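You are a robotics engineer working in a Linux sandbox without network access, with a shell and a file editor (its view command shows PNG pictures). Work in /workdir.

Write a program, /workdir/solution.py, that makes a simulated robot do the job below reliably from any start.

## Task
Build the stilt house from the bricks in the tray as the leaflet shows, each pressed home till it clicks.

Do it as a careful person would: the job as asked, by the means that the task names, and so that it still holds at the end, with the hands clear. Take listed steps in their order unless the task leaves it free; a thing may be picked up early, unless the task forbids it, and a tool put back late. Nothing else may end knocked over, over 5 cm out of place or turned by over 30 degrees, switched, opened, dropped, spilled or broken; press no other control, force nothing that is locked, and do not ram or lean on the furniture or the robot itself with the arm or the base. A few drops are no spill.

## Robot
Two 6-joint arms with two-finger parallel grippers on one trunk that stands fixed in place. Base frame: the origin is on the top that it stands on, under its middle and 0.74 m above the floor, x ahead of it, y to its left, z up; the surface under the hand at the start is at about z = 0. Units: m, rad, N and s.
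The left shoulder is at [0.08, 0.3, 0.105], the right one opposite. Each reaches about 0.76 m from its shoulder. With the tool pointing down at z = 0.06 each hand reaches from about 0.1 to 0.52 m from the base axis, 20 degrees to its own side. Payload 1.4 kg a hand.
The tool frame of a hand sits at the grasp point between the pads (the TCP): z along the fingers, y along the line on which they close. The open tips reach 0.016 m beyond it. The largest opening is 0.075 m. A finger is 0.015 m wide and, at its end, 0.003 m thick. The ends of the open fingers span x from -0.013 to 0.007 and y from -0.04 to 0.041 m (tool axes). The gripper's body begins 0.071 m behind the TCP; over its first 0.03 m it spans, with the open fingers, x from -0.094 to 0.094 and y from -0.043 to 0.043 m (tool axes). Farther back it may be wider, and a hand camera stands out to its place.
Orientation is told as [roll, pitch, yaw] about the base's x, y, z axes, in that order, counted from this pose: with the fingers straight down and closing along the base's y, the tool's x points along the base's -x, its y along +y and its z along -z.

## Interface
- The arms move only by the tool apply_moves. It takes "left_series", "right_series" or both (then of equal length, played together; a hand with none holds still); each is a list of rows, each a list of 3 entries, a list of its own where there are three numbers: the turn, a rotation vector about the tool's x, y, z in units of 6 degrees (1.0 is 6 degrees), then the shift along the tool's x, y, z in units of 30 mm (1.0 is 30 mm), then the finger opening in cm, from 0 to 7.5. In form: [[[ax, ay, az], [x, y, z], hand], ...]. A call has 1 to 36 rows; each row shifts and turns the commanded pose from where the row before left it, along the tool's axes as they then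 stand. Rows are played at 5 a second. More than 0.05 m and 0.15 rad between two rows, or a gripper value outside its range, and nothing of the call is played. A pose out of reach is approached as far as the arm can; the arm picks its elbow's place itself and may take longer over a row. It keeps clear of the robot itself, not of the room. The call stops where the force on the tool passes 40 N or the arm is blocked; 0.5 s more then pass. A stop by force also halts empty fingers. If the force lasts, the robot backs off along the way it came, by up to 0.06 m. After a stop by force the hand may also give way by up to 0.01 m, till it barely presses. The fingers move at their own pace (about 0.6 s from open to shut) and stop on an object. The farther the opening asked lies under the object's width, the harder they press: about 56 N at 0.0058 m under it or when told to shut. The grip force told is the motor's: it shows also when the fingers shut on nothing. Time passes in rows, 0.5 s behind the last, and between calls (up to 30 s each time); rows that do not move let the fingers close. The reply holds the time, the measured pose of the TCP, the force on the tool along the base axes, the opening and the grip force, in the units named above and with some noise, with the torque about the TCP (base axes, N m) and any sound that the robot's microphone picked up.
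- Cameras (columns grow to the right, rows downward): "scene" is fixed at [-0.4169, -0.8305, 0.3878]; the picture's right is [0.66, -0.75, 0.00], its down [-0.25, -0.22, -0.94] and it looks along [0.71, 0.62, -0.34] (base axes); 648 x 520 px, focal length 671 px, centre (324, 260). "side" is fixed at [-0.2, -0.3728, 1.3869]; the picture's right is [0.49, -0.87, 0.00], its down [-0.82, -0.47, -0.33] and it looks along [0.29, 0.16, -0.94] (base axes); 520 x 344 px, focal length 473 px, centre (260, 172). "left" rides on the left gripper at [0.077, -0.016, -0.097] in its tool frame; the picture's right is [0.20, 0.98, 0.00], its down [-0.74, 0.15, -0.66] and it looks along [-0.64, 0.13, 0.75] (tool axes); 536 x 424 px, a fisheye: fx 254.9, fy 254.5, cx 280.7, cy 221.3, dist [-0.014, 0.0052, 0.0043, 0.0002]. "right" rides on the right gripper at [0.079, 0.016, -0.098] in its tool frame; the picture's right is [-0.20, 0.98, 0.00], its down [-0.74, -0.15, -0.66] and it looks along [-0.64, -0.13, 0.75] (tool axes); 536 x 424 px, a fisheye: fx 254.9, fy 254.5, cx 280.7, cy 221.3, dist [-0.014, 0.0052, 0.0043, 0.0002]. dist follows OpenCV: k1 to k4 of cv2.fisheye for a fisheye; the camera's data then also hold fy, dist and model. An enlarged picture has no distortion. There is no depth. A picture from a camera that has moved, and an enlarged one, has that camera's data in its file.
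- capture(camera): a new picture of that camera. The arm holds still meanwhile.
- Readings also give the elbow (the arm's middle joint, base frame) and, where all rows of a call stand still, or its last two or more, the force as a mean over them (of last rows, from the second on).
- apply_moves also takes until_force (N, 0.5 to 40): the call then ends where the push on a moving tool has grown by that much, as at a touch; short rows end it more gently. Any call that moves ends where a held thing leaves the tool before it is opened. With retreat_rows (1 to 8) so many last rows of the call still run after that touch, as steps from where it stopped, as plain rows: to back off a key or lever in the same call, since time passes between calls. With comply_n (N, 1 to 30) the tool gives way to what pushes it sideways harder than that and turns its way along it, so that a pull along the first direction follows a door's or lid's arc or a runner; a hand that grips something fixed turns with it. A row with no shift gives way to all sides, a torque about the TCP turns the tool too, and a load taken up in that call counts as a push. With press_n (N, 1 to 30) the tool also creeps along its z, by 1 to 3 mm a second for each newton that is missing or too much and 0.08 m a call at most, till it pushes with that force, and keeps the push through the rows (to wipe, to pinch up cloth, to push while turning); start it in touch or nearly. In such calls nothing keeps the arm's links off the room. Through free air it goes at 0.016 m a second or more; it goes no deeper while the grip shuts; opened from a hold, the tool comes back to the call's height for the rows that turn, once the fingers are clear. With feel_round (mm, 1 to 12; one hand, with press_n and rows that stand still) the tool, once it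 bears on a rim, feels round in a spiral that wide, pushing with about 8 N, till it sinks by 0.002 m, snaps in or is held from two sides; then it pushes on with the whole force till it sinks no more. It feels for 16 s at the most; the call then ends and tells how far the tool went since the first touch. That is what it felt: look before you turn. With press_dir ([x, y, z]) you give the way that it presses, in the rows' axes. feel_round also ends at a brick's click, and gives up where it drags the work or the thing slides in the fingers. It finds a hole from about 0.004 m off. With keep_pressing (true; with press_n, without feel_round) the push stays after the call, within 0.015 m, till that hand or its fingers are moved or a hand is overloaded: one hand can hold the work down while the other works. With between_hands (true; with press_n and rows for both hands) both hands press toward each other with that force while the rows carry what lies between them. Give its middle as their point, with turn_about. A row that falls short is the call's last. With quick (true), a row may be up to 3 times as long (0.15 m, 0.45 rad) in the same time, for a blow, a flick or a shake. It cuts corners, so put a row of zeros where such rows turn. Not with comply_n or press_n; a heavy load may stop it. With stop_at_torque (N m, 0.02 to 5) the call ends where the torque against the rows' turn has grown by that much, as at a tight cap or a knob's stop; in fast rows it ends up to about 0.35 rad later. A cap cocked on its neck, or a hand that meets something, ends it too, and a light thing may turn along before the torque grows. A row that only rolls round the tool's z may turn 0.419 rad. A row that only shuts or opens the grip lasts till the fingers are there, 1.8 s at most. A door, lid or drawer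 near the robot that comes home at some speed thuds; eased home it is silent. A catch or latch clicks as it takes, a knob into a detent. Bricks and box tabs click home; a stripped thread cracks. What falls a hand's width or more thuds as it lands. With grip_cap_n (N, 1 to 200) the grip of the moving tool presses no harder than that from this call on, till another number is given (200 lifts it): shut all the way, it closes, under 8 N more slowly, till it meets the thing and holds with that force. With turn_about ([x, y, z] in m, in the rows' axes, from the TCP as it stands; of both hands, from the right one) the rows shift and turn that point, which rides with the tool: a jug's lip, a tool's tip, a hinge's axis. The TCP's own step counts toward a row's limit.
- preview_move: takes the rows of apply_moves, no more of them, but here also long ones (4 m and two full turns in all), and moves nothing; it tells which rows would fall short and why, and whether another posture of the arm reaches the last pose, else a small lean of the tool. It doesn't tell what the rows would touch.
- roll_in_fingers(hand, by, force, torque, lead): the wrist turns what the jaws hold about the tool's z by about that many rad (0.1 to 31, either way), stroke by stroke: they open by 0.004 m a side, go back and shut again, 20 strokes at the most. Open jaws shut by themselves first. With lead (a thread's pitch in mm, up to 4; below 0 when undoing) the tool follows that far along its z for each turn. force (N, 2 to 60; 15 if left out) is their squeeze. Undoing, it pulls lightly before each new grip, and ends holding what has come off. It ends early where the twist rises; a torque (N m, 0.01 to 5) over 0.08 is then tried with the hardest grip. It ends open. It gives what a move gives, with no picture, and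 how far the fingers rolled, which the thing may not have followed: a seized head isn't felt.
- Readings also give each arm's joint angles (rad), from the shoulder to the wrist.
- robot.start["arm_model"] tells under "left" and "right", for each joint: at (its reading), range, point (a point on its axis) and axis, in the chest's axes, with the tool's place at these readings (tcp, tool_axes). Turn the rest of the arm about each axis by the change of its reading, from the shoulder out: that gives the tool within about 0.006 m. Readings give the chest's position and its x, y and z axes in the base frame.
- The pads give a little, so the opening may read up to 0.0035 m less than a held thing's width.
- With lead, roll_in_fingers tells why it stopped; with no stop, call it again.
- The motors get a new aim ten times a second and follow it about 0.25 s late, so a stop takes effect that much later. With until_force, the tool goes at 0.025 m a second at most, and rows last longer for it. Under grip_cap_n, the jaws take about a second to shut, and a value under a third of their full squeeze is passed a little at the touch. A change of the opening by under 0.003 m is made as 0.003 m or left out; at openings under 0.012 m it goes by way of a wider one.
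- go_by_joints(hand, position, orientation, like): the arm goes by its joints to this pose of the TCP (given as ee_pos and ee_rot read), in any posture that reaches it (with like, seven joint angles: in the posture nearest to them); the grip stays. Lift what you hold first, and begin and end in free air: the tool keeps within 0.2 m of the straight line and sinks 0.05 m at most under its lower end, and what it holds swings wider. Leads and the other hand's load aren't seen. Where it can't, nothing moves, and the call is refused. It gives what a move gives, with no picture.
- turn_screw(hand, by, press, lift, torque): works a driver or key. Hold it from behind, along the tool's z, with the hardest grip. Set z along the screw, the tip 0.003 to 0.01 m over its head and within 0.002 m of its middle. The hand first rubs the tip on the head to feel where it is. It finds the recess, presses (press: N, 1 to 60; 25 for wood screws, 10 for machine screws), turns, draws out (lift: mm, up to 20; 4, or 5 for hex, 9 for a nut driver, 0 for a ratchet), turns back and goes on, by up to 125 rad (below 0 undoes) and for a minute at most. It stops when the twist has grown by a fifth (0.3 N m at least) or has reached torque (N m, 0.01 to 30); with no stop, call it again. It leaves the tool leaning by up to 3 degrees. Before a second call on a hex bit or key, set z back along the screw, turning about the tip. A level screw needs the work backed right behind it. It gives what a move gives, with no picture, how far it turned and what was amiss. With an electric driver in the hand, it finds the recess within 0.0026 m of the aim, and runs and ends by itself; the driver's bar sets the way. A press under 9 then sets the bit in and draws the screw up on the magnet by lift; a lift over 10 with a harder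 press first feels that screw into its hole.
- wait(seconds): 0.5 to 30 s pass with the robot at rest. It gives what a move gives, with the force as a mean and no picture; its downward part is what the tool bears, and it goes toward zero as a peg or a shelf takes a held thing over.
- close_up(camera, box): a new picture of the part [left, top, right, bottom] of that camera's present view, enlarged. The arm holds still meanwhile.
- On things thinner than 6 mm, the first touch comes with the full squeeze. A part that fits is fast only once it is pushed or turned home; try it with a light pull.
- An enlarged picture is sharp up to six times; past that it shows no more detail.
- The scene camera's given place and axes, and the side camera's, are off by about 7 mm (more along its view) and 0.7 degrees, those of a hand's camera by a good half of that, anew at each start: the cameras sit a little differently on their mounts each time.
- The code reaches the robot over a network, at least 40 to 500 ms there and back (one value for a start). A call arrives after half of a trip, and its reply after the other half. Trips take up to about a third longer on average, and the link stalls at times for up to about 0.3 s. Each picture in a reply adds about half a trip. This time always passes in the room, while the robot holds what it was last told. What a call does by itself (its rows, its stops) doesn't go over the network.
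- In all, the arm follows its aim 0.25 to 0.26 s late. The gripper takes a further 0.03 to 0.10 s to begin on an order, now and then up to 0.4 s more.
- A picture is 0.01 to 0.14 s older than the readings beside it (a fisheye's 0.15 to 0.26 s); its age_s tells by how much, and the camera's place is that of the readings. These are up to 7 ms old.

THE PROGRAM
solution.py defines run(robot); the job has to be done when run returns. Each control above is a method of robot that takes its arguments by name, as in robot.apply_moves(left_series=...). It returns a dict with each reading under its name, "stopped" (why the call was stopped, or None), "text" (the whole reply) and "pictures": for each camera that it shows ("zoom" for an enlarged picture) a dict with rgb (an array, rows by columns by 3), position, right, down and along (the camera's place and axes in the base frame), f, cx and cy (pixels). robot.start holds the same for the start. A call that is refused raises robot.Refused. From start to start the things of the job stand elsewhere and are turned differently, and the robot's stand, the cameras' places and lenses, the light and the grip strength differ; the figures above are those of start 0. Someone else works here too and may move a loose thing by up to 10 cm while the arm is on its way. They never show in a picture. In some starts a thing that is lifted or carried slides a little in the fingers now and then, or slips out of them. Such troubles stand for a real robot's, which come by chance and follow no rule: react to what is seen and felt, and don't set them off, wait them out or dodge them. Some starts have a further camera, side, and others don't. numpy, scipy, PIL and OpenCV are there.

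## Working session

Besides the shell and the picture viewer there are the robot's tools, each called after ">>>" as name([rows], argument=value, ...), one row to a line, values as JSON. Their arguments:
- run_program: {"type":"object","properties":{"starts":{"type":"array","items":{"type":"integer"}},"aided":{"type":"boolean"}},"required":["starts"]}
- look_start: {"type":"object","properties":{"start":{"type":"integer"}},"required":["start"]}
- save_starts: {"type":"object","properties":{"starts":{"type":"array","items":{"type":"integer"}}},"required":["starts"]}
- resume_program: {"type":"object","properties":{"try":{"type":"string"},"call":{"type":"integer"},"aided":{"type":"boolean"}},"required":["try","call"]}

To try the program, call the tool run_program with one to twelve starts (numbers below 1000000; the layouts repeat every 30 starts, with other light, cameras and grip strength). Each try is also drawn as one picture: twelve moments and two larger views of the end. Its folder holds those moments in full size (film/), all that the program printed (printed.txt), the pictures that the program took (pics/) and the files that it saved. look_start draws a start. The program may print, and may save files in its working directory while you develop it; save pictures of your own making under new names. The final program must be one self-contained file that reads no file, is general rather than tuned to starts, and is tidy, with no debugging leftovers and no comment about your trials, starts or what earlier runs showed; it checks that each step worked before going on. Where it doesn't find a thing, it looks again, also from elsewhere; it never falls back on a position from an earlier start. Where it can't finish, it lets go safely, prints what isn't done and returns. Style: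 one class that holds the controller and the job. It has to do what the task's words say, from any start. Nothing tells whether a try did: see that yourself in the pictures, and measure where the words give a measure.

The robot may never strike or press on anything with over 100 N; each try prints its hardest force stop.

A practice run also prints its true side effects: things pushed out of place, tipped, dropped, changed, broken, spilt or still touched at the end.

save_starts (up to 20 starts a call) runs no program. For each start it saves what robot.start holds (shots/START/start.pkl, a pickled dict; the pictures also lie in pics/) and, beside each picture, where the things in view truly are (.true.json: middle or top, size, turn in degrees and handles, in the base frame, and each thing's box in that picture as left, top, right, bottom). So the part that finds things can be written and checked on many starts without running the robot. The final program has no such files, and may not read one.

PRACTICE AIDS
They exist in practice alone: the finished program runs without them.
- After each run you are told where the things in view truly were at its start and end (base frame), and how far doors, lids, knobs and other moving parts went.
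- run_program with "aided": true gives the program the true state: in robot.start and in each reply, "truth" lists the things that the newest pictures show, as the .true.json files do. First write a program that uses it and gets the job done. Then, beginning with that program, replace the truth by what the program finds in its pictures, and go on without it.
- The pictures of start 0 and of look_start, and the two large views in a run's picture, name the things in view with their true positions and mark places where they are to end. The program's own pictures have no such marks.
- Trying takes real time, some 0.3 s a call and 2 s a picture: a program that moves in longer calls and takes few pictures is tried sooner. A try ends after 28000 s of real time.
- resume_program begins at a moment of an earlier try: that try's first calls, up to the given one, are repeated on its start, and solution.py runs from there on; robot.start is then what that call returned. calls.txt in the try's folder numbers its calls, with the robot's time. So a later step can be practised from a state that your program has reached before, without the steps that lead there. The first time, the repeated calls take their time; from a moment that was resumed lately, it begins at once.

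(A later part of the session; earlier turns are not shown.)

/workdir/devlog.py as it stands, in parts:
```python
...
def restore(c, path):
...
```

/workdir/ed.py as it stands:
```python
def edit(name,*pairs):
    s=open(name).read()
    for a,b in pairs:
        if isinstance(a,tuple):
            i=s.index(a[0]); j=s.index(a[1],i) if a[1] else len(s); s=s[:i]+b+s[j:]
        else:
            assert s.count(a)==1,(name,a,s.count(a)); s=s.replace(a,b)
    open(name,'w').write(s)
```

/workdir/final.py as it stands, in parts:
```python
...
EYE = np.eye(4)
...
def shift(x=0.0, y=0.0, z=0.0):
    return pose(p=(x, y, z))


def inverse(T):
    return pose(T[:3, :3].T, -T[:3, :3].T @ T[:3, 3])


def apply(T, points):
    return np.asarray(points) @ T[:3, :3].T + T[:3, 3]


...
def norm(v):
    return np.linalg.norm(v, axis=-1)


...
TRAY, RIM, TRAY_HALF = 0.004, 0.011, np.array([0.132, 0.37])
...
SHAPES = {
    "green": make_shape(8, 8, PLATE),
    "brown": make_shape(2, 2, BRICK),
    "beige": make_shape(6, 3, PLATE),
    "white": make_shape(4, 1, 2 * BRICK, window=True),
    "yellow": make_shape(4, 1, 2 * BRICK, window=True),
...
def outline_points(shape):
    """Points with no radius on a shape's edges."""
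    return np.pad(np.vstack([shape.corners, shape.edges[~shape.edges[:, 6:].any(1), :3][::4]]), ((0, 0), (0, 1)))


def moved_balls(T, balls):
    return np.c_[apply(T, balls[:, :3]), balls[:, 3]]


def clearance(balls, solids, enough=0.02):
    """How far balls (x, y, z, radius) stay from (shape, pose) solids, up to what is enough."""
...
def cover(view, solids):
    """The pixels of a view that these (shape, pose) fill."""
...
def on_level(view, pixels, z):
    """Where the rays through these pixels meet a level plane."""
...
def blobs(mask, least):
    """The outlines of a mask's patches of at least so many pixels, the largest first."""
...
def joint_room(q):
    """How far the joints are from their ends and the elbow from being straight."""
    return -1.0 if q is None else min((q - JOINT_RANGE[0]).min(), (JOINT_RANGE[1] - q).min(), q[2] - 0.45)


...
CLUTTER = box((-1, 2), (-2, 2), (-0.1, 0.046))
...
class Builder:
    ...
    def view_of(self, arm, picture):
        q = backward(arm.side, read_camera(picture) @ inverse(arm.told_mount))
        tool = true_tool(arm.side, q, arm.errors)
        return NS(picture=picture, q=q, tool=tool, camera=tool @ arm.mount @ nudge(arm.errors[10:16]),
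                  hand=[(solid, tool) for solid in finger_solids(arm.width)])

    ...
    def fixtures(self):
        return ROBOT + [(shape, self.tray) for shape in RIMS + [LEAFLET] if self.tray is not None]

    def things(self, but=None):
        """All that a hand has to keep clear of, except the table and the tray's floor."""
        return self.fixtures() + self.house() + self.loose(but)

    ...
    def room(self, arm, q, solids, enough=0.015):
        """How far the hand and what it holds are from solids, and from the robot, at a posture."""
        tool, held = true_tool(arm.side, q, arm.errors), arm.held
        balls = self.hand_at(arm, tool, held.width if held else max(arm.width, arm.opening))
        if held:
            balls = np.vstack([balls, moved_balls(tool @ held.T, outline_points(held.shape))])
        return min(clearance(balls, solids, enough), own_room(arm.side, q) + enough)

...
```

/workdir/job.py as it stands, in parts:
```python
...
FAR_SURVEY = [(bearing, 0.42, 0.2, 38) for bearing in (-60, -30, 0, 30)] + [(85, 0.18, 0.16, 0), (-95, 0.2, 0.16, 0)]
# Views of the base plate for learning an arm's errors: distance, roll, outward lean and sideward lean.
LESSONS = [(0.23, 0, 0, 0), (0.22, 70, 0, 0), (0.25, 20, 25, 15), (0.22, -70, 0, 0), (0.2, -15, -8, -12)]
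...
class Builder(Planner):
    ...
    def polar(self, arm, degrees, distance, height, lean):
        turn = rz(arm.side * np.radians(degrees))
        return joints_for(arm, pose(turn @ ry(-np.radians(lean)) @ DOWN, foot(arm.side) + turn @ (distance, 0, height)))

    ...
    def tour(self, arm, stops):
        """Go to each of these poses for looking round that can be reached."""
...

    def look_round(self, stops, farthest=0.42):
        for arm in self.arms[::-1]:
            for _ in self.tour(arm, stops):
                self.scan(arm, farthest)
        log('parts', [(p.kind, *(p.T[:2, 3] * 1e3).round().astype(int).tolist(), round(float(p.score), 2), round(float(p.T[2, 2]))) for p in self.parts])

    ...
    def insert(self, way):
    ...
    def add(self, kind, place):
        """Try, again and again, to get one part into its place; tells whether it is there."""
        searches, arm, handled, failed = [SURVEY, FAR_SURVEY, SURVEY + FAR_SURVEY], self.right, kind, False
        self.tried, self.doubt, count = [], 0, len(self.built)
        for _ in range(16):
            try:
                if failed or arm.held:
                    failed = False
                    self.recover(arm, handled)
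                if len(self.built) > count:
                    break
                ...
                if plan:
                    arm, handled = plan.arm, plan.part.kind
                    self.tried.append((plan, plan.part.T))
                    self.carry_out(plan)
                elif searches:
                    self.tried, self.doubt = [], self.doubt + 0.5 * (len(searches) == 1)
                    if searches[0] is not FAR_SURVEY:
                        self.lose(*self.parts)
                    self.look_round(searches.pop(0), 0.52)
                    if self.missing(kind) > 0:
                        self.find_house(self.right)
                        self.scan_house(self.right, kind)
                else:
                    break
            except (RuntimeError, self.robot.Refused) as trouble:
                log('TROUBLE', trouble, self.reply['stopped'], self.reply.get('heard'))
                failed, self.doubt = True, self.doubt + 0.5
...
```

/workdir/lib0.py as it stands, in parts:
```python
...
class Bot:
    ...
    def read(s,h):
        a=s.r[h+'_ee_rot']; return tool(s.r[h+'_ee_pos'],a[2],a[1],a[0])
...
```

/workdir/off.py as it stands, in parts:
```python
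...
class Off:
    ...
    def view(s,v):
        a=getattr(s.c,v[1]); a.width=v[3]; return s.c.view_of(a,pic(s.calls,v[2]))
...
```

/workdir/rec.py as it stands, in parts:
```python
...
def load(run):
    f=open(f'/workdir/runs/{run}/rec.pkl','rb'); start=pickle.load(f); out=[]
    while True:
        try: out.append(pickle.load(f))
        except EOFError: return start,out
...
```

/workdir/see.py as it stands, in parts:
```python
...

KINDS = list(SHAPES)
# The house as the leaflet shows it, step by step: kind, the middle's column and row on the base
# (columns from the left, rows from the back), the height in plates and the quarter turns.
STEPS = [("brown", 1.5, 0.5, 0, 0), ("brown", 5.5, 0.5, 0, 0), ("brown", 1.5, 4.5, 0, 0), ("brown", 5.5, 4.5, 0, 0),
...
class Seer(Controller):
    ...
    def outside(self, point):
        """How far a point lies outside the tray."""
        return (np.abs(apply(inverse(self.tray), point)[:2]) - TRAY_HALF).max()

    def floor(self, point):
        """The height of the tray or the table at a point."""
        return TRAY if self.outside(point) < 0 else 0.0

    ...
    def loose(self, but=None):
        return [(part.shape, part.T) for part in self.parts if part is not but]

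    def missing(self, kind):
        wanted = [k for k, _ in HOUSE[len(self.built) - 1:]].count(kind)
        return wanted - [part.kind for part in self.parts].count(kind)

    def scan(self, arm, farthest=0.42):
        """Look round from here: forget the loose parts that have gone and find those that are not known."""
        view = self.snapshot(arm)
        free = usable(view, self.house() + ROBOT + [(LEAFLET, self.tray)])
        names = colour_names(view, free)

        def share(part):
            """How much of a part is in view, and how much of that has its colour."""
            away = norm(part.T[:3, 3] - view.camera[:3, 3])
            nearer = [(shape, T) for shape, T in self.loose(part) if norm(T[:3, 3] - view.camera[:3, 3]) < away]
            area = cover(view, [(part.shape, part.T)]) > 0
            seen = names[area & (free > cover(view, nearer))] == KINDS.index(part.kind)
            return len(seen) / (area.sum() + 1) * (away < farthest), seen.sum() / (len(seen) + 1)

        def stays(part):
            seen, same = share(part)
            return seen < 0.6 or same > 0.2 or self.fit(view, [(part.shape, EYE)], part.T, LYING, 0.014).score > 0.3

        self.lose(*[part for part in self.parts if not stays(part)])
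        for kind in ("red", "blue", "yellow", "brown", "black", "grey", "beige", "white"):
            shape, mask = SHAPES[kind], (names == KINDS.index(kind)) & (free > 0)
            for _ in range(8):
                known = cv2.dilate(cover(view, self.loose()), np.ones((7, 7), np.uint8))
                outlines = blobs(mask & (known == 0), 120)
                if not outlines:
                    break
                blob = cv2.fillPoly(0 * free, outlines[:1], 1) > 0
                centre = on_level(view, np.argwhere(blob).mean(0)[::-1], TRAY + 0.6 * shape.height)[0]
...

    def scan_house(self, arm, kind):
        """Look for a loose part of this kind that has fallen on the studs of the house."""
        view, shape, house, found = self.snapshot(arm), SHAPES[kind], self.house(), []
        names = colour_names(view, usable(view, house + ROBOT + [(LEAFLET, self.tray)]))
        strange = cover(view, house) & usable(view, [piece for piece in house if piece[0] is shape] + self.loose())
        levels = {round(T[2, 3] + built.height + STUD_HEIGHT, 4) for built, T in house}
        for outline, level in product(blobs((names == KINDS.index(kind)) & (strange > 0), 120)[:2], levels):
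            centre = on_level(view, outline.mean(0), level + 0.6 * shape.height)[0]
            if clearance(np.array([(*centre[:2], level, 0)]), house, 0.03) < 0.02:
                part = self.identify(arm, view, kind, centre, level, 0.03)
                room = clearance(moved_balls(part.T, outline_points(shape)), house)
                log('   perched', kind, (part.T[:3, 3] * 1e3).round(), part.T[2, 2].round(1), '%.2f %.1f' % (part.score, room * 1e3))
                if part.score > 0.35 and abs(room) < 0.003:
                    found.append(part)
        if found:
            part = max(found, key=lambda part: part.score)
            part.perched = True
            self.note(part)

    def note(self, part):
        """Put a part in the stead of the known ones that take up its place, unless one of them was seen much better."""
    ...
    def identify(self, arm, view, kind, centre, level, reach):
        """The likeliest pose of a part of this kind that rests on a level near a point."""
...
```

View /workdir/v/a.jpg

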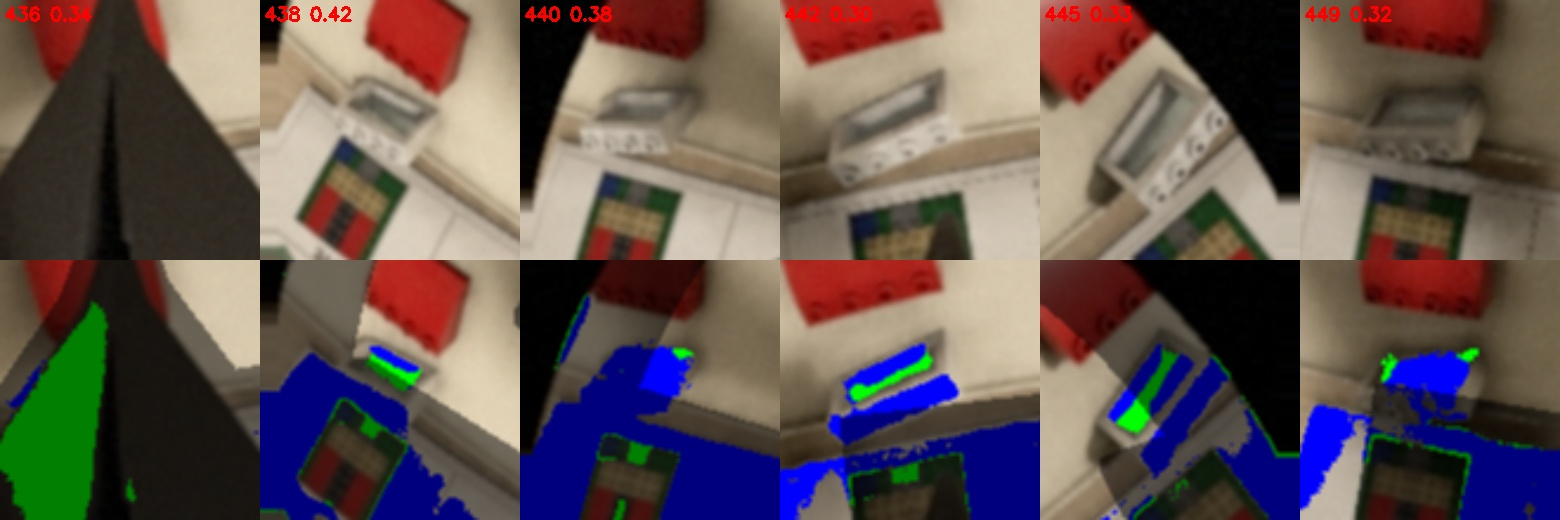

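```bash
cd /workdir && cat > e66.py <<'E'
from ed import edit
edit('see.py',
('''    def scan(self, arm, farthest=0.42):
        """Look round from here: forget the loose parts that have gone and find those that are not known."""
''','''    def near_tray(self, point):
        """Whether a part can have strayed to a point: not far from the tray, and not behind the leaflet."""
        return self.outside(point) < 0.28 and apply(inverse(self.tray), point)[0] < TRAY_HALF[0] + 0.12

    def scan(self, arm, farthest=0.42, sought=None):
        """Look round from here: forget the loose parts that have gone and find those that are not known.

        For a kind that is sought, even small patches of its colours are looked at closely.
        """
'''),
('''        def share(part):
''','''        def share(part, colours=()):
'''),
('''            seen = names[area & (free > cover(view, nearer))] == KINDS.index(part.kind)
''','''            seen = np.isin(names[area & (free > cover(view, nearer))], colours or KINDS.index(part.kind))
'''),
(('        for kind in ("red", "blue"','    def scan_house'),'''        for kind, keen in [(kind, False) for kind in PLAINEST_FIRST] + [(sought, True)] * bool(sought):
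            colours = [KINDS.index(kind)] + [KINDS.index("grey")] * (keen and kind == "white")
            shape, mask = SHAPES[kind], np.isin(names, colours) & (free > 0)
            for _ in range(8):
                known = cv2.dilate(cover(view, self.loose()), np.ones((7, 7), np.uint8))
                outlines = blobs(mask & (known == 0), 120)
                if not outlines or keen and self.missing(kind) <= 0:
                    break
                blob = cv2.fillPoly(0 * free, outlines[:1], 1) > 0
                centre = on_level(view, np.argwhere(blob).mean(0)[::-1], TRAY + 0.6 * shape.height)[0]
                size = blob.sum() / (cover(view, [(shape, shift(*centre[:2]))]).sum() + 1)
                spread = norm(on_level(view, outlines[0], centre[2]) - centre).max() - norm(shape.half)
                near = norm(centre - view.camera[:3, 3]) < farthest and self.near_tray(centre)
                if near and (0.12 if keen else 0.3) < size < 4 and spread < 0.07:
                    reach = 0.012 + np.clip(max(spread, 0.03 - 0.04 * size), 0, 0.03)
                    part = self.identify(arm, view, kind, centre, self.floor(centre), reach)
                    seen, same = share(part, colours)
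                    log('      blob', kind, keen, (centre * 1e3).round(), 'size %.2f spread %.3f score %.2f up %.1f seen %.2f same %.2f' % (size, spread, part.score, part.T[2, 2], seen, same))
                    plain = part.score > 0.33 and min(seen, same) > 0.3 if keen else part.score > 0.25 and seen > 0.6 and same > 0.4
                    if plain and self.note(part):
                        continue
                mask &= ~blob

'''),
('KINDS = list(SHAPES)\n','KINDS = list(SHAPES)\nPLAINEST_FIRST = ("red", "blue", "yellow", "brown", "black", "grey", "beige", "white")\n'))
edit('job.py',
('''    def look_round(self, stops, farthest=0.42):
        for arm in self.arms[::-1]:
            for _ in self.tour(arm, stops):
                self.scan(arm, farthest)
''','''    def look_round(self, stops, sought=None):
        for arm in self.arms[::-1]:
            for _ in self.tour(arm, stops):
                self.scan(arm, 0.52 if sought else 0.42, sought)
'''),
('self.look_round(searches.pop(0), 0.52)','self.look_round(searches.pop(0), kind)'),
('SURVEY + FAR_SURVEY]','SURVEY + CLOSE_SURVEY + FAR_SURVEY]'),
('# Views of the base plate','CLOSE_SURVEY = [(bearing, 0.4, 0.15, 8) for bearing in (-50, -25, 0, 25, 50)]\n# Views of the base plate'))
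E
PYTHONPATH=. python3 e66.py && cat > t74.py <<'E'
import sys,os; run=sys.argv[1]; os.makedirs('/tmp/w'+run,exist_ok=True); os.chdir('/tmp/w'+run); sys.path.insert(0,'/workdir')
os.environ['OMP_NUM_THREADS']=os.environ['OPENBLAS_NUM_THREADS']='1'
from hybrid import *; import rec; cv2.setNumThreads(1)
c=Builder.__new__(Builder); devlog.restore(c,f'/workdir/runs/{run}/state_{sys.argv[2]}.pkl'); R=NS(n=0,clock=0); devlog.H.update(file=sys.stdout,robot=R)
st,calls=rec.load(run); c.look=lambda *a: None; c.doubt=0
for n,(name,k,r) in enumerate(calls,1):
    if name=='capture' and int(sys.argv[3])<n<int(sys.argv[4]):
        arm=c.right if k['camera']=='right' else c.left; arm.width=0; R.n=n
        c.parts=[p for p in c.parts if p.kind!='white']
        c.snapshot=lambda arm: c.view_of(arm,rec.pic(calls,n)); c.scan(arm,.52,'white')
        for p in c.parts:
            if p.kind=='white': print(n,'FOUND',(p.T[:3,3]*1e3).round(),'%.2f'%p.score,'room %.1f'%(1e3*clearance(moved_balls(p.T,outline_points(p.shape)),c.fixtures())))
for arm in c.arms: print([ (round(float(joint_room(q)),2),round(1e3*c.room(arm,q,c.things()+[(CLUTTER,EYE)]))) for s in CLOSE_SURVEY+FAR_SURVEY for q in [c.polar(arm,*s)]])
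E
python3 t74.py 045_start292 408 408 484 > o1.txt & python3 t74.py 045_start286 $(ls runs/045_start286 | grep state | sed 's/[^0-9]//g' | sort -n | head -1) 71 125 > o2.txt; wait; grep -h "FOUND\|True\|^\[\|rror" o1.txt | sed 's/  */ /g' | cut -c1-170; echo; grep -h "FOUND\|^\[\|rror" o2.txt | sed 's/  */ /g' | cut -c1-170
```

```text
 428 0 4 blob white True [ -75. -557. 27.] size 0.58 spread 0.026 score 0.10 up 1.0 seen 1.00 same 0.26
 428 0 4 blob white True [ 518. -432. 27.] size 0.78 spread 0.041 score 0.49 up 1.0 seen 0.00 same 0.00
 428 0 5 blob white True [ 427. -350. 27.] size 0.24 spread -0.013 score 0.32 up 1.0 seen 0.38 same 0.36
 438 0 6 blob white True [ 412. -334. 27.] size 0.15 spread -0.011 score 0.28 up 0.0 seen 0.00 same 0.00
 440 0 8 blob white True [ 420. -321. 27.] size 0.23 spread -0.010 score 0.28 up 1.0 seen 0.36 same 0.72
 442 0 10 blob white True [ 500. -424. 27.] size 0.46 spread 0.025 score 0.23 up -1.0 seen 0.01 same 0.40
 442 0 12 blob white True [ 425. -343. 27.] size 0.29 spread -0.008 score 0.29 up 1.0 seen 0.81 same 0.52
 442 0 12 blob white True [ 443. -330. 27.] size 0.23 spread -0.012 score 0.52 up 1.0 seen 0.00 same 0.00
 445 0 15 blob white True [ 501. -431. 27.] size 0.64 spread 0.016 score 0.39 up 0.0 seen 1.00 same 0.00
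 445 0 16 blob white True [ 431. -362. 27.] size 0.14 spread -0.020 score 0.38 up 1.0 seen 0.23 same 0.43
449 FOUND [ 435. -340. 4.] 0.28 room 7.8
 451 0 23 blob white True [ 510. -424. 27.] size 0.70 spread 0.057 score 0.33 up 0.0 seen 0.00 same 0.00
 451 0 24 blob white True [ 421. -330. 27.] size 0.34 spread -0.001 score 0.26 up 1.0 seen 0.63 same 0.48
 469 0 26 blob white True [ 505. -431. 27.] size 0.27 spread -0.007 score 0.39 up 0.0 seen 1.00 same 0.00
 475 0 29 blob white True [ 497. -415. 27.] size 0.48 spread 0.020 score 0.19 up 0.0 seen 0.74 same 0.05
 475 0 30 blob white True [ 449. -367. 27.] size 0.24 spread -0.018 score 0.21 up -1.0 seen 0.02 same 0.11
 482 0 33 blob white True [ 192. -187. 27.] size 0.46 spread 0.002 score 0.26 up 0.0 seen 0.18 same 0.82
 482 0 34 blob white True [ 192. -252. 27.] size 0.16 spread -0.019 score 0.28 up 0.0 seen 0.28 same 0.43
[(0.06, 15), (0.06, 15), (0.06, 15), (0.06, 15), (0.06, 15), (0.68, 15), (0.68, 15), (0.68, 15), (0.68, 15), (0.06, 15), (0.07, 15)]
[(0.09, 15), (0.1, 15), (0.1, 15), (0.09, 15), (0.09, 15), (0.69, 15), (0.69, 15), (0.69, 15), (0.69, 15), (0.07, 14), (0.08, 15)]

82 FOUND [241. 15. 3.] 0.35 room 1.1
85 FOUND [243. 17. 3.] 0.39 room 3.9
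95 FOUND [ 306. -445. 5.] 0.47 room 20.0
106 FOUND [ 302. -442. 4.] 0.41 room 20.0
111 FOUND [205. 18. 11.] 0.38 room -3.5
113 FOUND [ 301. -444. 4.] 0.42 room 20.0
115 FOUND [ 303. -444. 5.] 0.45 room 20.0
[(0.03, 15), (0.03, 15), (0.03, 15), (0.03, 15), (0.03, 15), (0.65, 15), (0.65, 15), (0.65, 15), (0.65, 15), (0.03, 15), (0.04, 15)]
[(0.06, 15), (0.06, 15), (0.06, 15), (0.06, 15), (0.05, 15), (0.66, 15), (0.67, 15), (0.67, 15), (0.67, 15), (0.04, 15), (0.05, 15)]
```

```bash
cd /workdir && f(){ awk "/STEP $2\$/,/ SET /" runs/045_start$1/log.txt | awk '/push/{p=1} p' | sed 's/  */ /g; s/\] \[[^]]*\] tilt/] tilt/' | cut -c1-118 | awk '/level -[345]/{if(!k)k=NR} {L[NR]=$0} END{for(i=k-3;i<=k+3;i++)print L[i]; for(i=1;i<=NR;i++) if(L[i]~/pop|click|inspect/) print "  *",L[i]}'; echo; }; f 278 11; f 289 6; f 293 10; for r in 274 289 293; do grep -h TROUBLE runs/045_start$r/log.txt | cut -c1-90; done
```

```text
 435 743 65 push 6 None [2.9, 0.3, 14.4] tilt [-2.89 -1.52 -6.41 -1.53 0.65 -2.3 ]
 436 746 65 push 12 None [1.3, 0.5, 18.5] tilt [-4.95 0.3 -6.28 -1.51 0.73 -1.74]
 437 748 65 push 18 None [-0.5, 0.1, 22.6] tilt [-6.88 0.2 -6.27 -1.53 0.69 0.89]
 438 748 65 measure 0.48 off [ 2.46 2.05 4.81 -0.23 0.24 0.46] level -4.1 F23 house [ 1.48 -1.09 -1.07 -0.49]
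 439 751 65 push 18 pop [-5.4, -1.8, 20.2] tilt [-13.17 6.6 -5.81 1. 3.58 0.99]
 440 753 65 push 18 None [-0.1, 1.0, 23.4] tilt [-12.93 4.78 -27.94 -1.35 0.18 1.05]
 441 756 65 push 18 click [2.4, 2.2, 23.6] tilt [-11.68 -0.02 -4.25 -4.16 2.89 1.45]
  *  439 751 65 push 18 pop [-5.4, -1.8, 20.2] tilt [-13.17 6.6 -5.81 1. 3.58 0.99]
  *  441 756 65 push 18 click [2.4, 2.2, 23.6] tilt [-11.68 -0.02 -4.25 -4.16 2.89 1.45]
  *  469 811 66 inspect 0.52 [-4.32 0.29 0.54 0.21 -0.03 -0.38]
  *  496 869 67 inspect 0.52 [-4.36 1.59 0.39 0.21 -0.03 -0.44]

 280 421 47 push 6 None [2.4, -0.2, 12.0] tilt [ 6.38 1.27 -1.71 -0.01 -0.66 -2.52]
 281 423 47 push 12 None [0.0, -0.9, 17.1] tilt [ 6.4 -0.7 -1.77 -0.13 -0.93 -1.5 ]
 282 425 47 push 18 None [2.1, -0.6, 21.5] tilt [10.16 1.25 0.39 -0.61 -1.43 1.23]
 283 425 47 measure 0.52 off [-7.68 2.54 2.22 -0.47 0.15 0.95] level -3.7 F22 house [-2.68 1.49 1.57 -1.25]
 284 428 47 push 24 None [2.4, -1.2, 24.3] tilt [16.86 6.07 -1.31 0.52 -2.93 3.45]
 285 428 47 measure 0.52 off [-9.43 3.79 1.66 -0.46 0.15 0.85] level -3.8 F24 house [ 1.98 2.09 -1.55 -1.94]
 286 430 47 push 24 None [1.4, 1.8, 24.2] tilt [12.33 11.3 0.73 2.74 -0.29 3.93]
  *  315 484 48 inspect 0.54 [-6.04 -1. -0.01 0.04 -0.09 -0.03]
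  *  342 540 49 inspect 0.55 [-3.63 0.74 -0.5 0.01 -0.23 0.31]


 562 990 93 push 6 None [-1.9, -0.3, 9.2] tilt [14.82 -2.72 4.24 0.95 -2.62 -1.07]
 563 992 93 push 12 None [-1.7, -0.9, 16.0] tilt [15.3 -1.7 2.33 1.56 -2.34 -0.79]
 564 992 93 measure 0.43 off [-13.26 -3.51 -4.39 -0.83 -1.42 1.6 ] level -3.0 F16 house [-1.36 1.22 -0.46 -0.65]
 565 995 93 push 18 None [-1.4, 0.0, 22.4] tilt [15.63 2.22 4.33 2.04 -2.67 -0.28]
 566 995 93 measure 0.44 off [-13.4 -2.17 -4.56 -0.93 -1.32 1.49] level -3.1 F22 house [-0.3 0.55 -0.32 -0.25]
 567 998 93 push 18 None [-4.1, -2.1, 21.5] tilt [19.96 16.12 -0.3 5.6 -4.24 0.82]
  *  597 1058 94 inspect 0.43 [-9.87 4.04 -4.4 -0.01 -0.33 0.3 ]
  *  631 1134 96 inspect 0.45 [14.9 -4.51 -2.22 0.27 0.45 0.49]

 255  454  52 TROUBLE the beige part can't be taken that way None None
 269  477  57 TROUBLE the beige part isn't where it was None None
 431  693  57 TROUBLE the white part can't be taken that way None None
 536  895  69 TROUBLE the yellow part isn't where it was None None
 552  925  74 TROUBLE the yellow part lies the other way round None None
 358  617  60 TROUBLE the white part has gone None None
 511  904  85 TROUBLE the yellow part isn't where it was None None
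 742 1360 106 TROUBLE the fingers don't get down round a part None None
 913 1686 130 TROUBLE the fingers don't get down round a part None None
```

```bash
cd /workdir && grep -n "CLOSE_SURVEY" -A3 *.py | grep -v "^final\|^solution\|^e[0-9]" | head -40; grep -n "0.33" job.py see.py | head
```

```text
--
job.py:6:CLOSE_SURVEY = [(bearing, 0.4, 0.15, 8) for bearing in (-50, -25, 0, 25, 50)]
job.py-7-# Views of the base plate for learning an arm's errors: distance, roll, outward lean and sideward lean.
job.py-8-LESSONS = [(0.23, 0, 0, 0), (0.22, 70, 0, 0), (0.25, 20, 25, 15), (0.22, -70, 0, 0), (0.2, -15, -8, -12)]
job.py-9-# A turn of three joints that leaves the fingertips nearly where they are.
--
job.py:669:        searches, arm, handled, failed = [SURVEY, FAR_SURVEY, SURVEY + CLOSE_SURVEY + FAR_SURVEY], self.right, kind, False
job.py-670-        self.tried, self.doubt, count = [], 0, len(self.built)
job.py-671-        for _ in range(16):
job.py-672-            try:
--
t74.py:13:for arm in c.arms: print([ (round(float(joint_room(q)),2),round(1e3*c.room(arm,q,c.things()+[(CLUTTER,EYE)]))) for s in CLOSE_SURVEY+FAR_SURVEY for q in [c.polar(arm,*s)]])
job.py:388:                (max(0.33, poor), level, ON_HOUSE, 0.025, np.radians(np.arange(-12, 13, 3)))]
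see.py:92:                    plain = part.score > 0.33 and min(seen, same) > 0.3 if keen else part.score > 0.25 and seen > 0.6 and same > 0.4
```

```bash
cd /workdir && cat e66.py | head -150; cat build.py
```

```text
from ed import edit
edit('see.py',
('''    def scan(self, arm, farthest=0.42):
        """Look round from here: forget the loose parts that have gone and find those that are not known."""
''','''    def near_tray(self, point):
        """Whether a part can have strayed to a point: not far from the tray, and not behind the leaflet."""
        return self.outside(point) < 0.28 and apply(inverse(self.tray), point)[0] < TRAY_HALF[0] + 0.12

    def scan(self, arm, farthest=0.42, sought=None):
        """Look round from here: forget the loose parts that have gone and find those that are not known.

        For a kind that is sought, even small patches of its colours are looked at closely.
        """
'''),
('''        def share(part):
''','''        def share(part, colours=()):
'''),
('''            seen = names[area & (free > cover(view, nearer))] == KINDS.index(part.kind)
''','''            seen = np.isin(names[area & (free > cover(view, nearer))], colours or KINDS.index(part.kind))
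'''),
(('        for kind in ("red", "blue"','    def scan_house'),'''        for kind, keen in [(kind, False) for kind in PLAINEST_FIRST] + [(sought, True)] * bool(sought):
            colours = [KINDS.index(kind)] + [KINDS.index("grey")] * (keen and kind == "white")
            shape, mask = SHAPES[kind], np.isin(names, colours) & (free > 0)
            for _ in range(8):
                known = cv2.dilate(cover(view, self.loose()), np.ones((7, 7), np.uint8))
                outlines = blobs(mask & (known == 0), 120)
                if not outlines or keen and self.missing(kind) <= 0:
                    break
                blob = cv2.fillPoly(0 * free, outlines[:1], 1) > 0
                centre = on_level(view, np.argwhere(blob).mean(0)[::-1], TRAY + 0.6 * shape.height)[0]
                size = blob.sum() / (cover(view, [(shape, shift(*centre[:2]))]).sum() + 1)
                spread = norm(on_level(view, outlines[0], centre[2]) - centre).max() - norm(shape.half)
                near = norm(centre - view.camera[:3, 3]) < farthest and self.near_tray(centre)
                if near and (0.12 if keen else 0.3) < size < 4 and spread < 0.07:
                    reach = 0.012 + np.clip(max(spread, 0.03 - 0.04 * size), 0, 0.03)
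                    part = self.identify(arm, view, kind, centre, self.floor(centre), reach)
                    seen, same = share(part, colours)
                    log('      blob', kind, keen, (centre * 1e3).round(), 'size %.2f spread %.3f score %.2f up %.1f seen %.2f same %.2f' % (size, spread, part.score, part.T[2, 2], seen, same))
                    plain = part.score > 0.33 and min(seen, same) > 0.3 if keen else part.score > 0.25 and seen > 0.6 and same > 0.4
                    if plain and self.note(part):
                        continue
                mask &= ~blob

'''),
('KINDS = list(SHAPES)\n','KINDS = list(SHAPES)\nPLAINEST_FIRST = ("red", "blue", "yellow", "brown", "black", "grey", "beige", "white")\n'))
edit('job.py',
('''    def look_round(self, stops, farthest=0.42):
        for arm in self.arms[::-1]:
            for _ in self.tour(arm, stops):
                self.scan(arm, farthest)
''','''    def look_round(self, stops, sought=None):
        for arm in self.arms[::-1]:
            for _ in self.tour(arm, stops):
                self.scan(arm, 0.52 if sought else 0.42, sought)
'''),
('self.look_round(searches.pop(0), 0.52)','self.look_round(searches.pop(0), kind)'),
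('SURVEY + FAR_SURVEY]','SURVEY + CLOSE_SURVEY + FAR_SURVEY]'),
('# Views of the base plate','CLOSE_SURVEY = [(bearing, 0.4, 0.15, 8) for bearing in (-50, -25, 0, 25, 50)]\n# Views of the base plate'))
"""merge the development files into one file with one class"""
import ast, re, sys
out = sys.argv[1] if len(sys.argv) > 1 else 'final.py'
FILES = ['geo', 'arm', 'body', 'see', 'plan', 'job']
HEAD = '''"""Builds the stilt house from the bricks in the tray.

The hand cameras find the base plate and the parts by fitting models of their edges. Views of the base
plate teach each arm's errors. Each part is taken, measured against the house in one picture, set lightly
on its studs till it sinks over them, pressed till it clicks, and inspected. A part that lies badly, or in
the way, is first set down anew.
"""
'''
funcs, methods = [], []
for name in FILES:
    lines = [l for l in open(name + '.py').read().split('\n')
             if not re.search(r'(?<![.\w])(log|overlay)\(|^from \w+ import \*|^from devlog|\.moved = ', l)]
    at = [i for i, l in enumerate(lines) if l.startswith('class ')]
    if at:
        funcs.append('\n'.join(lines[:at[0]]).strip('\n'))
        methods.append('\n'.join(lines[at[0] + 1:]).strip('\n'))
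    else:
        funcs.append('\n'.join(lines).strip('\n'))
body = '\n\n'.join(methods)
# one __init__
m = re.search(r'    def __init__\(self, robot\):\n        super\(\).__init__\(robot\)\n((?:        .*\n)+)\n', body)
body = body.replace(m.group(0), '')
first = re.search(r'    def __init__\(self, robot\):\n(?:        .*\n)+', body)
body = body[:first.end()] + m.group(1) + body[first.end():]
body = body.replace('        self.go_on()\n\n    def go_on(self):\n', '').replace('in HOUSE[len(self.built) - 1:]:\n            if not self.add', 'in HOUSE:\n            if not self.add')
text = (HEAD + '\n\n\n'.join(funcs) + '\n\n\nclass Builder:\n    """The controller of both arms, and the job."""\n\n' + body
        + '\n\n\ndef run(robot):\n    cv2.setNumThreads(1)\n    Builder(robot).build()\n')
text = re.sub(r'\n{4,}', '\n\n\n', text)
ast.parse(text)
open(out, 'w').write(text)
print(out, text.count('\n'), 'lines')
```

```bash
cd /workdir && sed -i 's/(bearing, 0.4, 0.15, 8)/(bearing, 0.4, 0.15, 12)/' job.py && sed -i 's/plain = part.score > 0.33 and min/plain = part.score > 0.3 and min/' see.py && timeout 100 python3 t74.py 2>&1 | tail -4; python3 build.py && python3 -c "import final" && (python3 -m pyflakes final.py 2>&1 | head); grep -n "print(\|open(\|log\b\|debug\|TODO\|truth" final.py | head -30; diff final_045.py final.py
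```

```text
  File "/workdir/t74.py", line 1, in <module>
    import sys,os; run=sys.argv[1]; os.makedirs('/tmp/w'+run,exist_ok=True); os.chdir('/tmp/w'+run); sys.path.insert(0,'/workdir')
                       ~~~~~~~~^^^
IndexError: list index out of range
final.py 2133 lines
python3.13: No module named pyflakes
484:    """Lightness, redness and yellowness, on a log scale."""
485:    r, g, b = np.moveaxis(np.log(rgb + 20.0), -1, 0)
486:    return np.stack([np.log(rgb.mean(-1) + 20), 1.2 * (r - g), 0.7 * (r + g) - 1.4 * b], -1).astype(np.float32)
532:    costs = [(((tones - ground - colour) / spread) ** 2).sum(2) + np.log(spread).sum()
557:        misfit = np.abs(np.log(np.array(size) / 0.13 + 1e-6)).sum() + 2 - 2 * cv2.contourArea(flat) / (np.prod(size) + 1e-9)
2116:            print("The house isn't begun:", trouble)
2126:        print("Not built in: " + ", ".join(left_over) if left_over else "All parts are in their places.")
2128:            print(f"Clicks not heard: {self.unheard}, though the built parts were pressed once more.")
766a767
> PLAINEST_FIRST = ("red", "blue", "yellow", "brown", "black", "grey", "beige", "white")
895a897
> CLOSE_SURVEY = [(bearing, 0.4, 0.15, 12) for bearing in (-50, -25, 0, 25, 50)]
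1117,1118c1119,1127
<     def scan(self, arm, farthest=0.42):
<         """Look round from here: forget the loose parts that have gone and find those that are not known."""
---
>     def near_tray(self, point):
>         """Whether a part can have strayed to a point: not far from the tray, and not behind the leaflet."""
>         return self.outside(point) < 0.28 and apply(inverse(self.tray), point)[0] < TRAY_HALF[0] + 0.12
> 
>     def scan(self, arm, farthest=0.42, sought=None):
>         """Look round from here: forget the loose parts that have gone and find those that are not known.
> 
>         For a kind that is sought, even small patches of its colours are looked at closely.
>         """
1123c1132
<         def share(part):
---
>         def share(part, colours=()):
1128c1137
<             seen = names[area & (free > cover(view, nearer))] == KINDS.index(part.kind)
---
>             seen = np.isin(names[area & (free > cover(view, nearer))], colours or KINDS.index(part.kind))
1136,1137c1145,1147
<         for kind in ("red", "blue", "yellow", "brown", "black", "grey", "beige", "white"):
<             shape, mask = SHAPES[kind], (names == KINDS.index(kind)) & (free > 0)
---
>         for kind, keen in [(kind, False) for kind in PLAINEST_FIRST] + [(sought, True)] * bool(sought):
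>             colours = [KINDS.index(kind)] + [KINDS.index("grey")] * (keen and kind == "white")
>             shape, mask = SHAPES[kind], np.isin(names, colours) & (free > 0)
1141c1151
<                 if not outlines:
---
>                 if not outlines or keen and self.missing(kind) <= 0:
1147,1148c1157,1158
<                 part = None
<                 if 0.3 < size < 4 and spread < 0.07 and norm(centre - view.camera[:3, 3]) < farthest and self.outside(centre) < 0.28:
---
>                 near = norm(centre - view.camera[:3, 3]) < farthest and self.near_tray(centre)
>                 if near and (0.12 if keen else 0.3) < size < 4 and spread < 0.07:
1151,1152c1161,1165
<                 if not (part and part.score > 0.25 and share(part)[0] > 0.6 and share(part)[1] > 0.4 and self.note(part)):
<                     mask &= ~blob
---
>                     seen, same = share(part, colours)
>                     plain = part.score > 0.3 and min(seen, same) > 0.3 if keen else part.score > 0.25 and seen > 0.6 and same > 0.4
>                     if plain and self.note(part):
>                         continue
>                 mask &= ~blob
1616c1629
<     def look_round(self, stops, farthest=0.42):
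---
>     def look_round(self, stops, sought=None):
1619c1632
<                 self.scan(arm, farthest)
---
>                 self.scan(arm, 0.52 if sought else 0.42, sought)
2064c2077
<         searches, arm, handled, failed = [SURVEY, FAR_SURVEY, SURVEY + FAR_SURVEY], self.right, kind, False
---
>         searches, arm, handled, failed = [SURVEY, FAR_SURVEY, SURVEY + CLOSE_SURVEY + FAR_SURVEY], self.right, kind, False
2082c2095
<                     self.look_round(searches.pop(0), 0.52)
---
>                     self.look_round(searches.pop(0), kind)
```

```bash
cd /workdir && python3 - <<'E'
import ast,re
src=open('final.py').read()
t=ast.parse(src)
names=[]
for n in ast.walk(t):
    if isinstance(n,ast.FunctionDef): names.append(n.name)
for n in t.body:
    if isinstance(n,ast.Assign):
        for tg in n.targets:
            for x in ast.walk(tg):
                if isinstance(x,ast.Name): names.append(x.id)
for nm in names:
    if len(re.findall(r'\b'+nm+r'\b',src))<2: print('unused',nm)
attrs=set(re.findall(r'self\.(\w+)',src))
for a in attrs:
    if len(re.findall(r'\b'+a+r'\b',src))<2: print('attr once',a)
print(max(len(l) for l in src.split('\n')))
import builtins,symtable
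def walk(tb):
    for s in tb.get_symbols():
        if s.is_global() and s.is_referenced(): yield s.get_name()
    for c in tb.get_children(): yield from walk(c)
import importlib,final
for g in set(walk(symtable.symtable(src,'f','exec'))):
    if not hasattr(final,g) and not hasattr(builtins,g): print('undefined',g)
E
grep -n "#" final.py | head -60
```

```text
unused __init__
149
undefined z
undefined sign
undefined side
undefined step
undefined shape
undefined kind
undefined y
undefined level
undefined x
undefined turns
undefined column
undefined row
17:# ---------------------------------------------------------------- rigid motions
95:# ---------------------------------------------------------------- shapes
186:# Lightness, redness and yellowness of the kinds against what they lie on, then that itself; and their spreads.
194:# The outline of the finger on the tool's +y side as the hand camera sees it; y counts from its pad.
197:# Cuts through that finger: z, its front and back along x, its thickness.
215:# The robot's pole and the feet of its arms.
219:# In the tray's frame: its rim, and the leaflet's stand, which leans back behind it.
338:# ---------------------------------------------------------------- pictures
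616:# ---------------------------------------------------------------- arms
621:# How far a joint's command has to lead its link for each N m of load.
623:# By how much friction keeps each joint behind its command, running down and running up.
625:# The finest turn and shift that a row can ask for.
627:# Guesses and spreads of an arm's errors: six joint offsets, the give of four joints under the
628:# arm's weight, the camera's turn and shift on its mount, and the turn and shift of the arm's foot.
768:# The house as the leaflet shows it, step by step: kind, the middle's column and row on the base
769:# (columns from the left, rows from the back), the height in plates and the quarter turns.
783:# Loose parts may stand anywhere below this; hands travel above it.
786:# The opening at which the fingertips stand on neighbouring studs.
894:# Poses for looking round: bearing from the arm's foot (toward the middle), distance, height and outward lean.
898:# Views of the base plate for learning an arm's errors: distance, roll, outward lean and sideward lean.
900:# A turn of three joints that leaves the fingertips nearly where they are.
902:# Twists and shifts of the pressing hand that square a part on its studs.
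905:# The score from which a fit of the house is believed.
933:    # ------------------------------------------------------------ moving
1002:    # ------------------------------------------------------------ seeing
1245:    # ------------------------------------------------------------ planning
1458:    # ------------------------------------------------------------ getting about
1563:    # ------------------------------------------------------------ getting ready
1663:    # ------------------------------------------------------------ taking and setting down
1800:    # ------------------------------------------------------------ building
```

```bash
cd /workdir && cp final.py solution.py && cp final.py final_046.py
```

```text
(no output)
```

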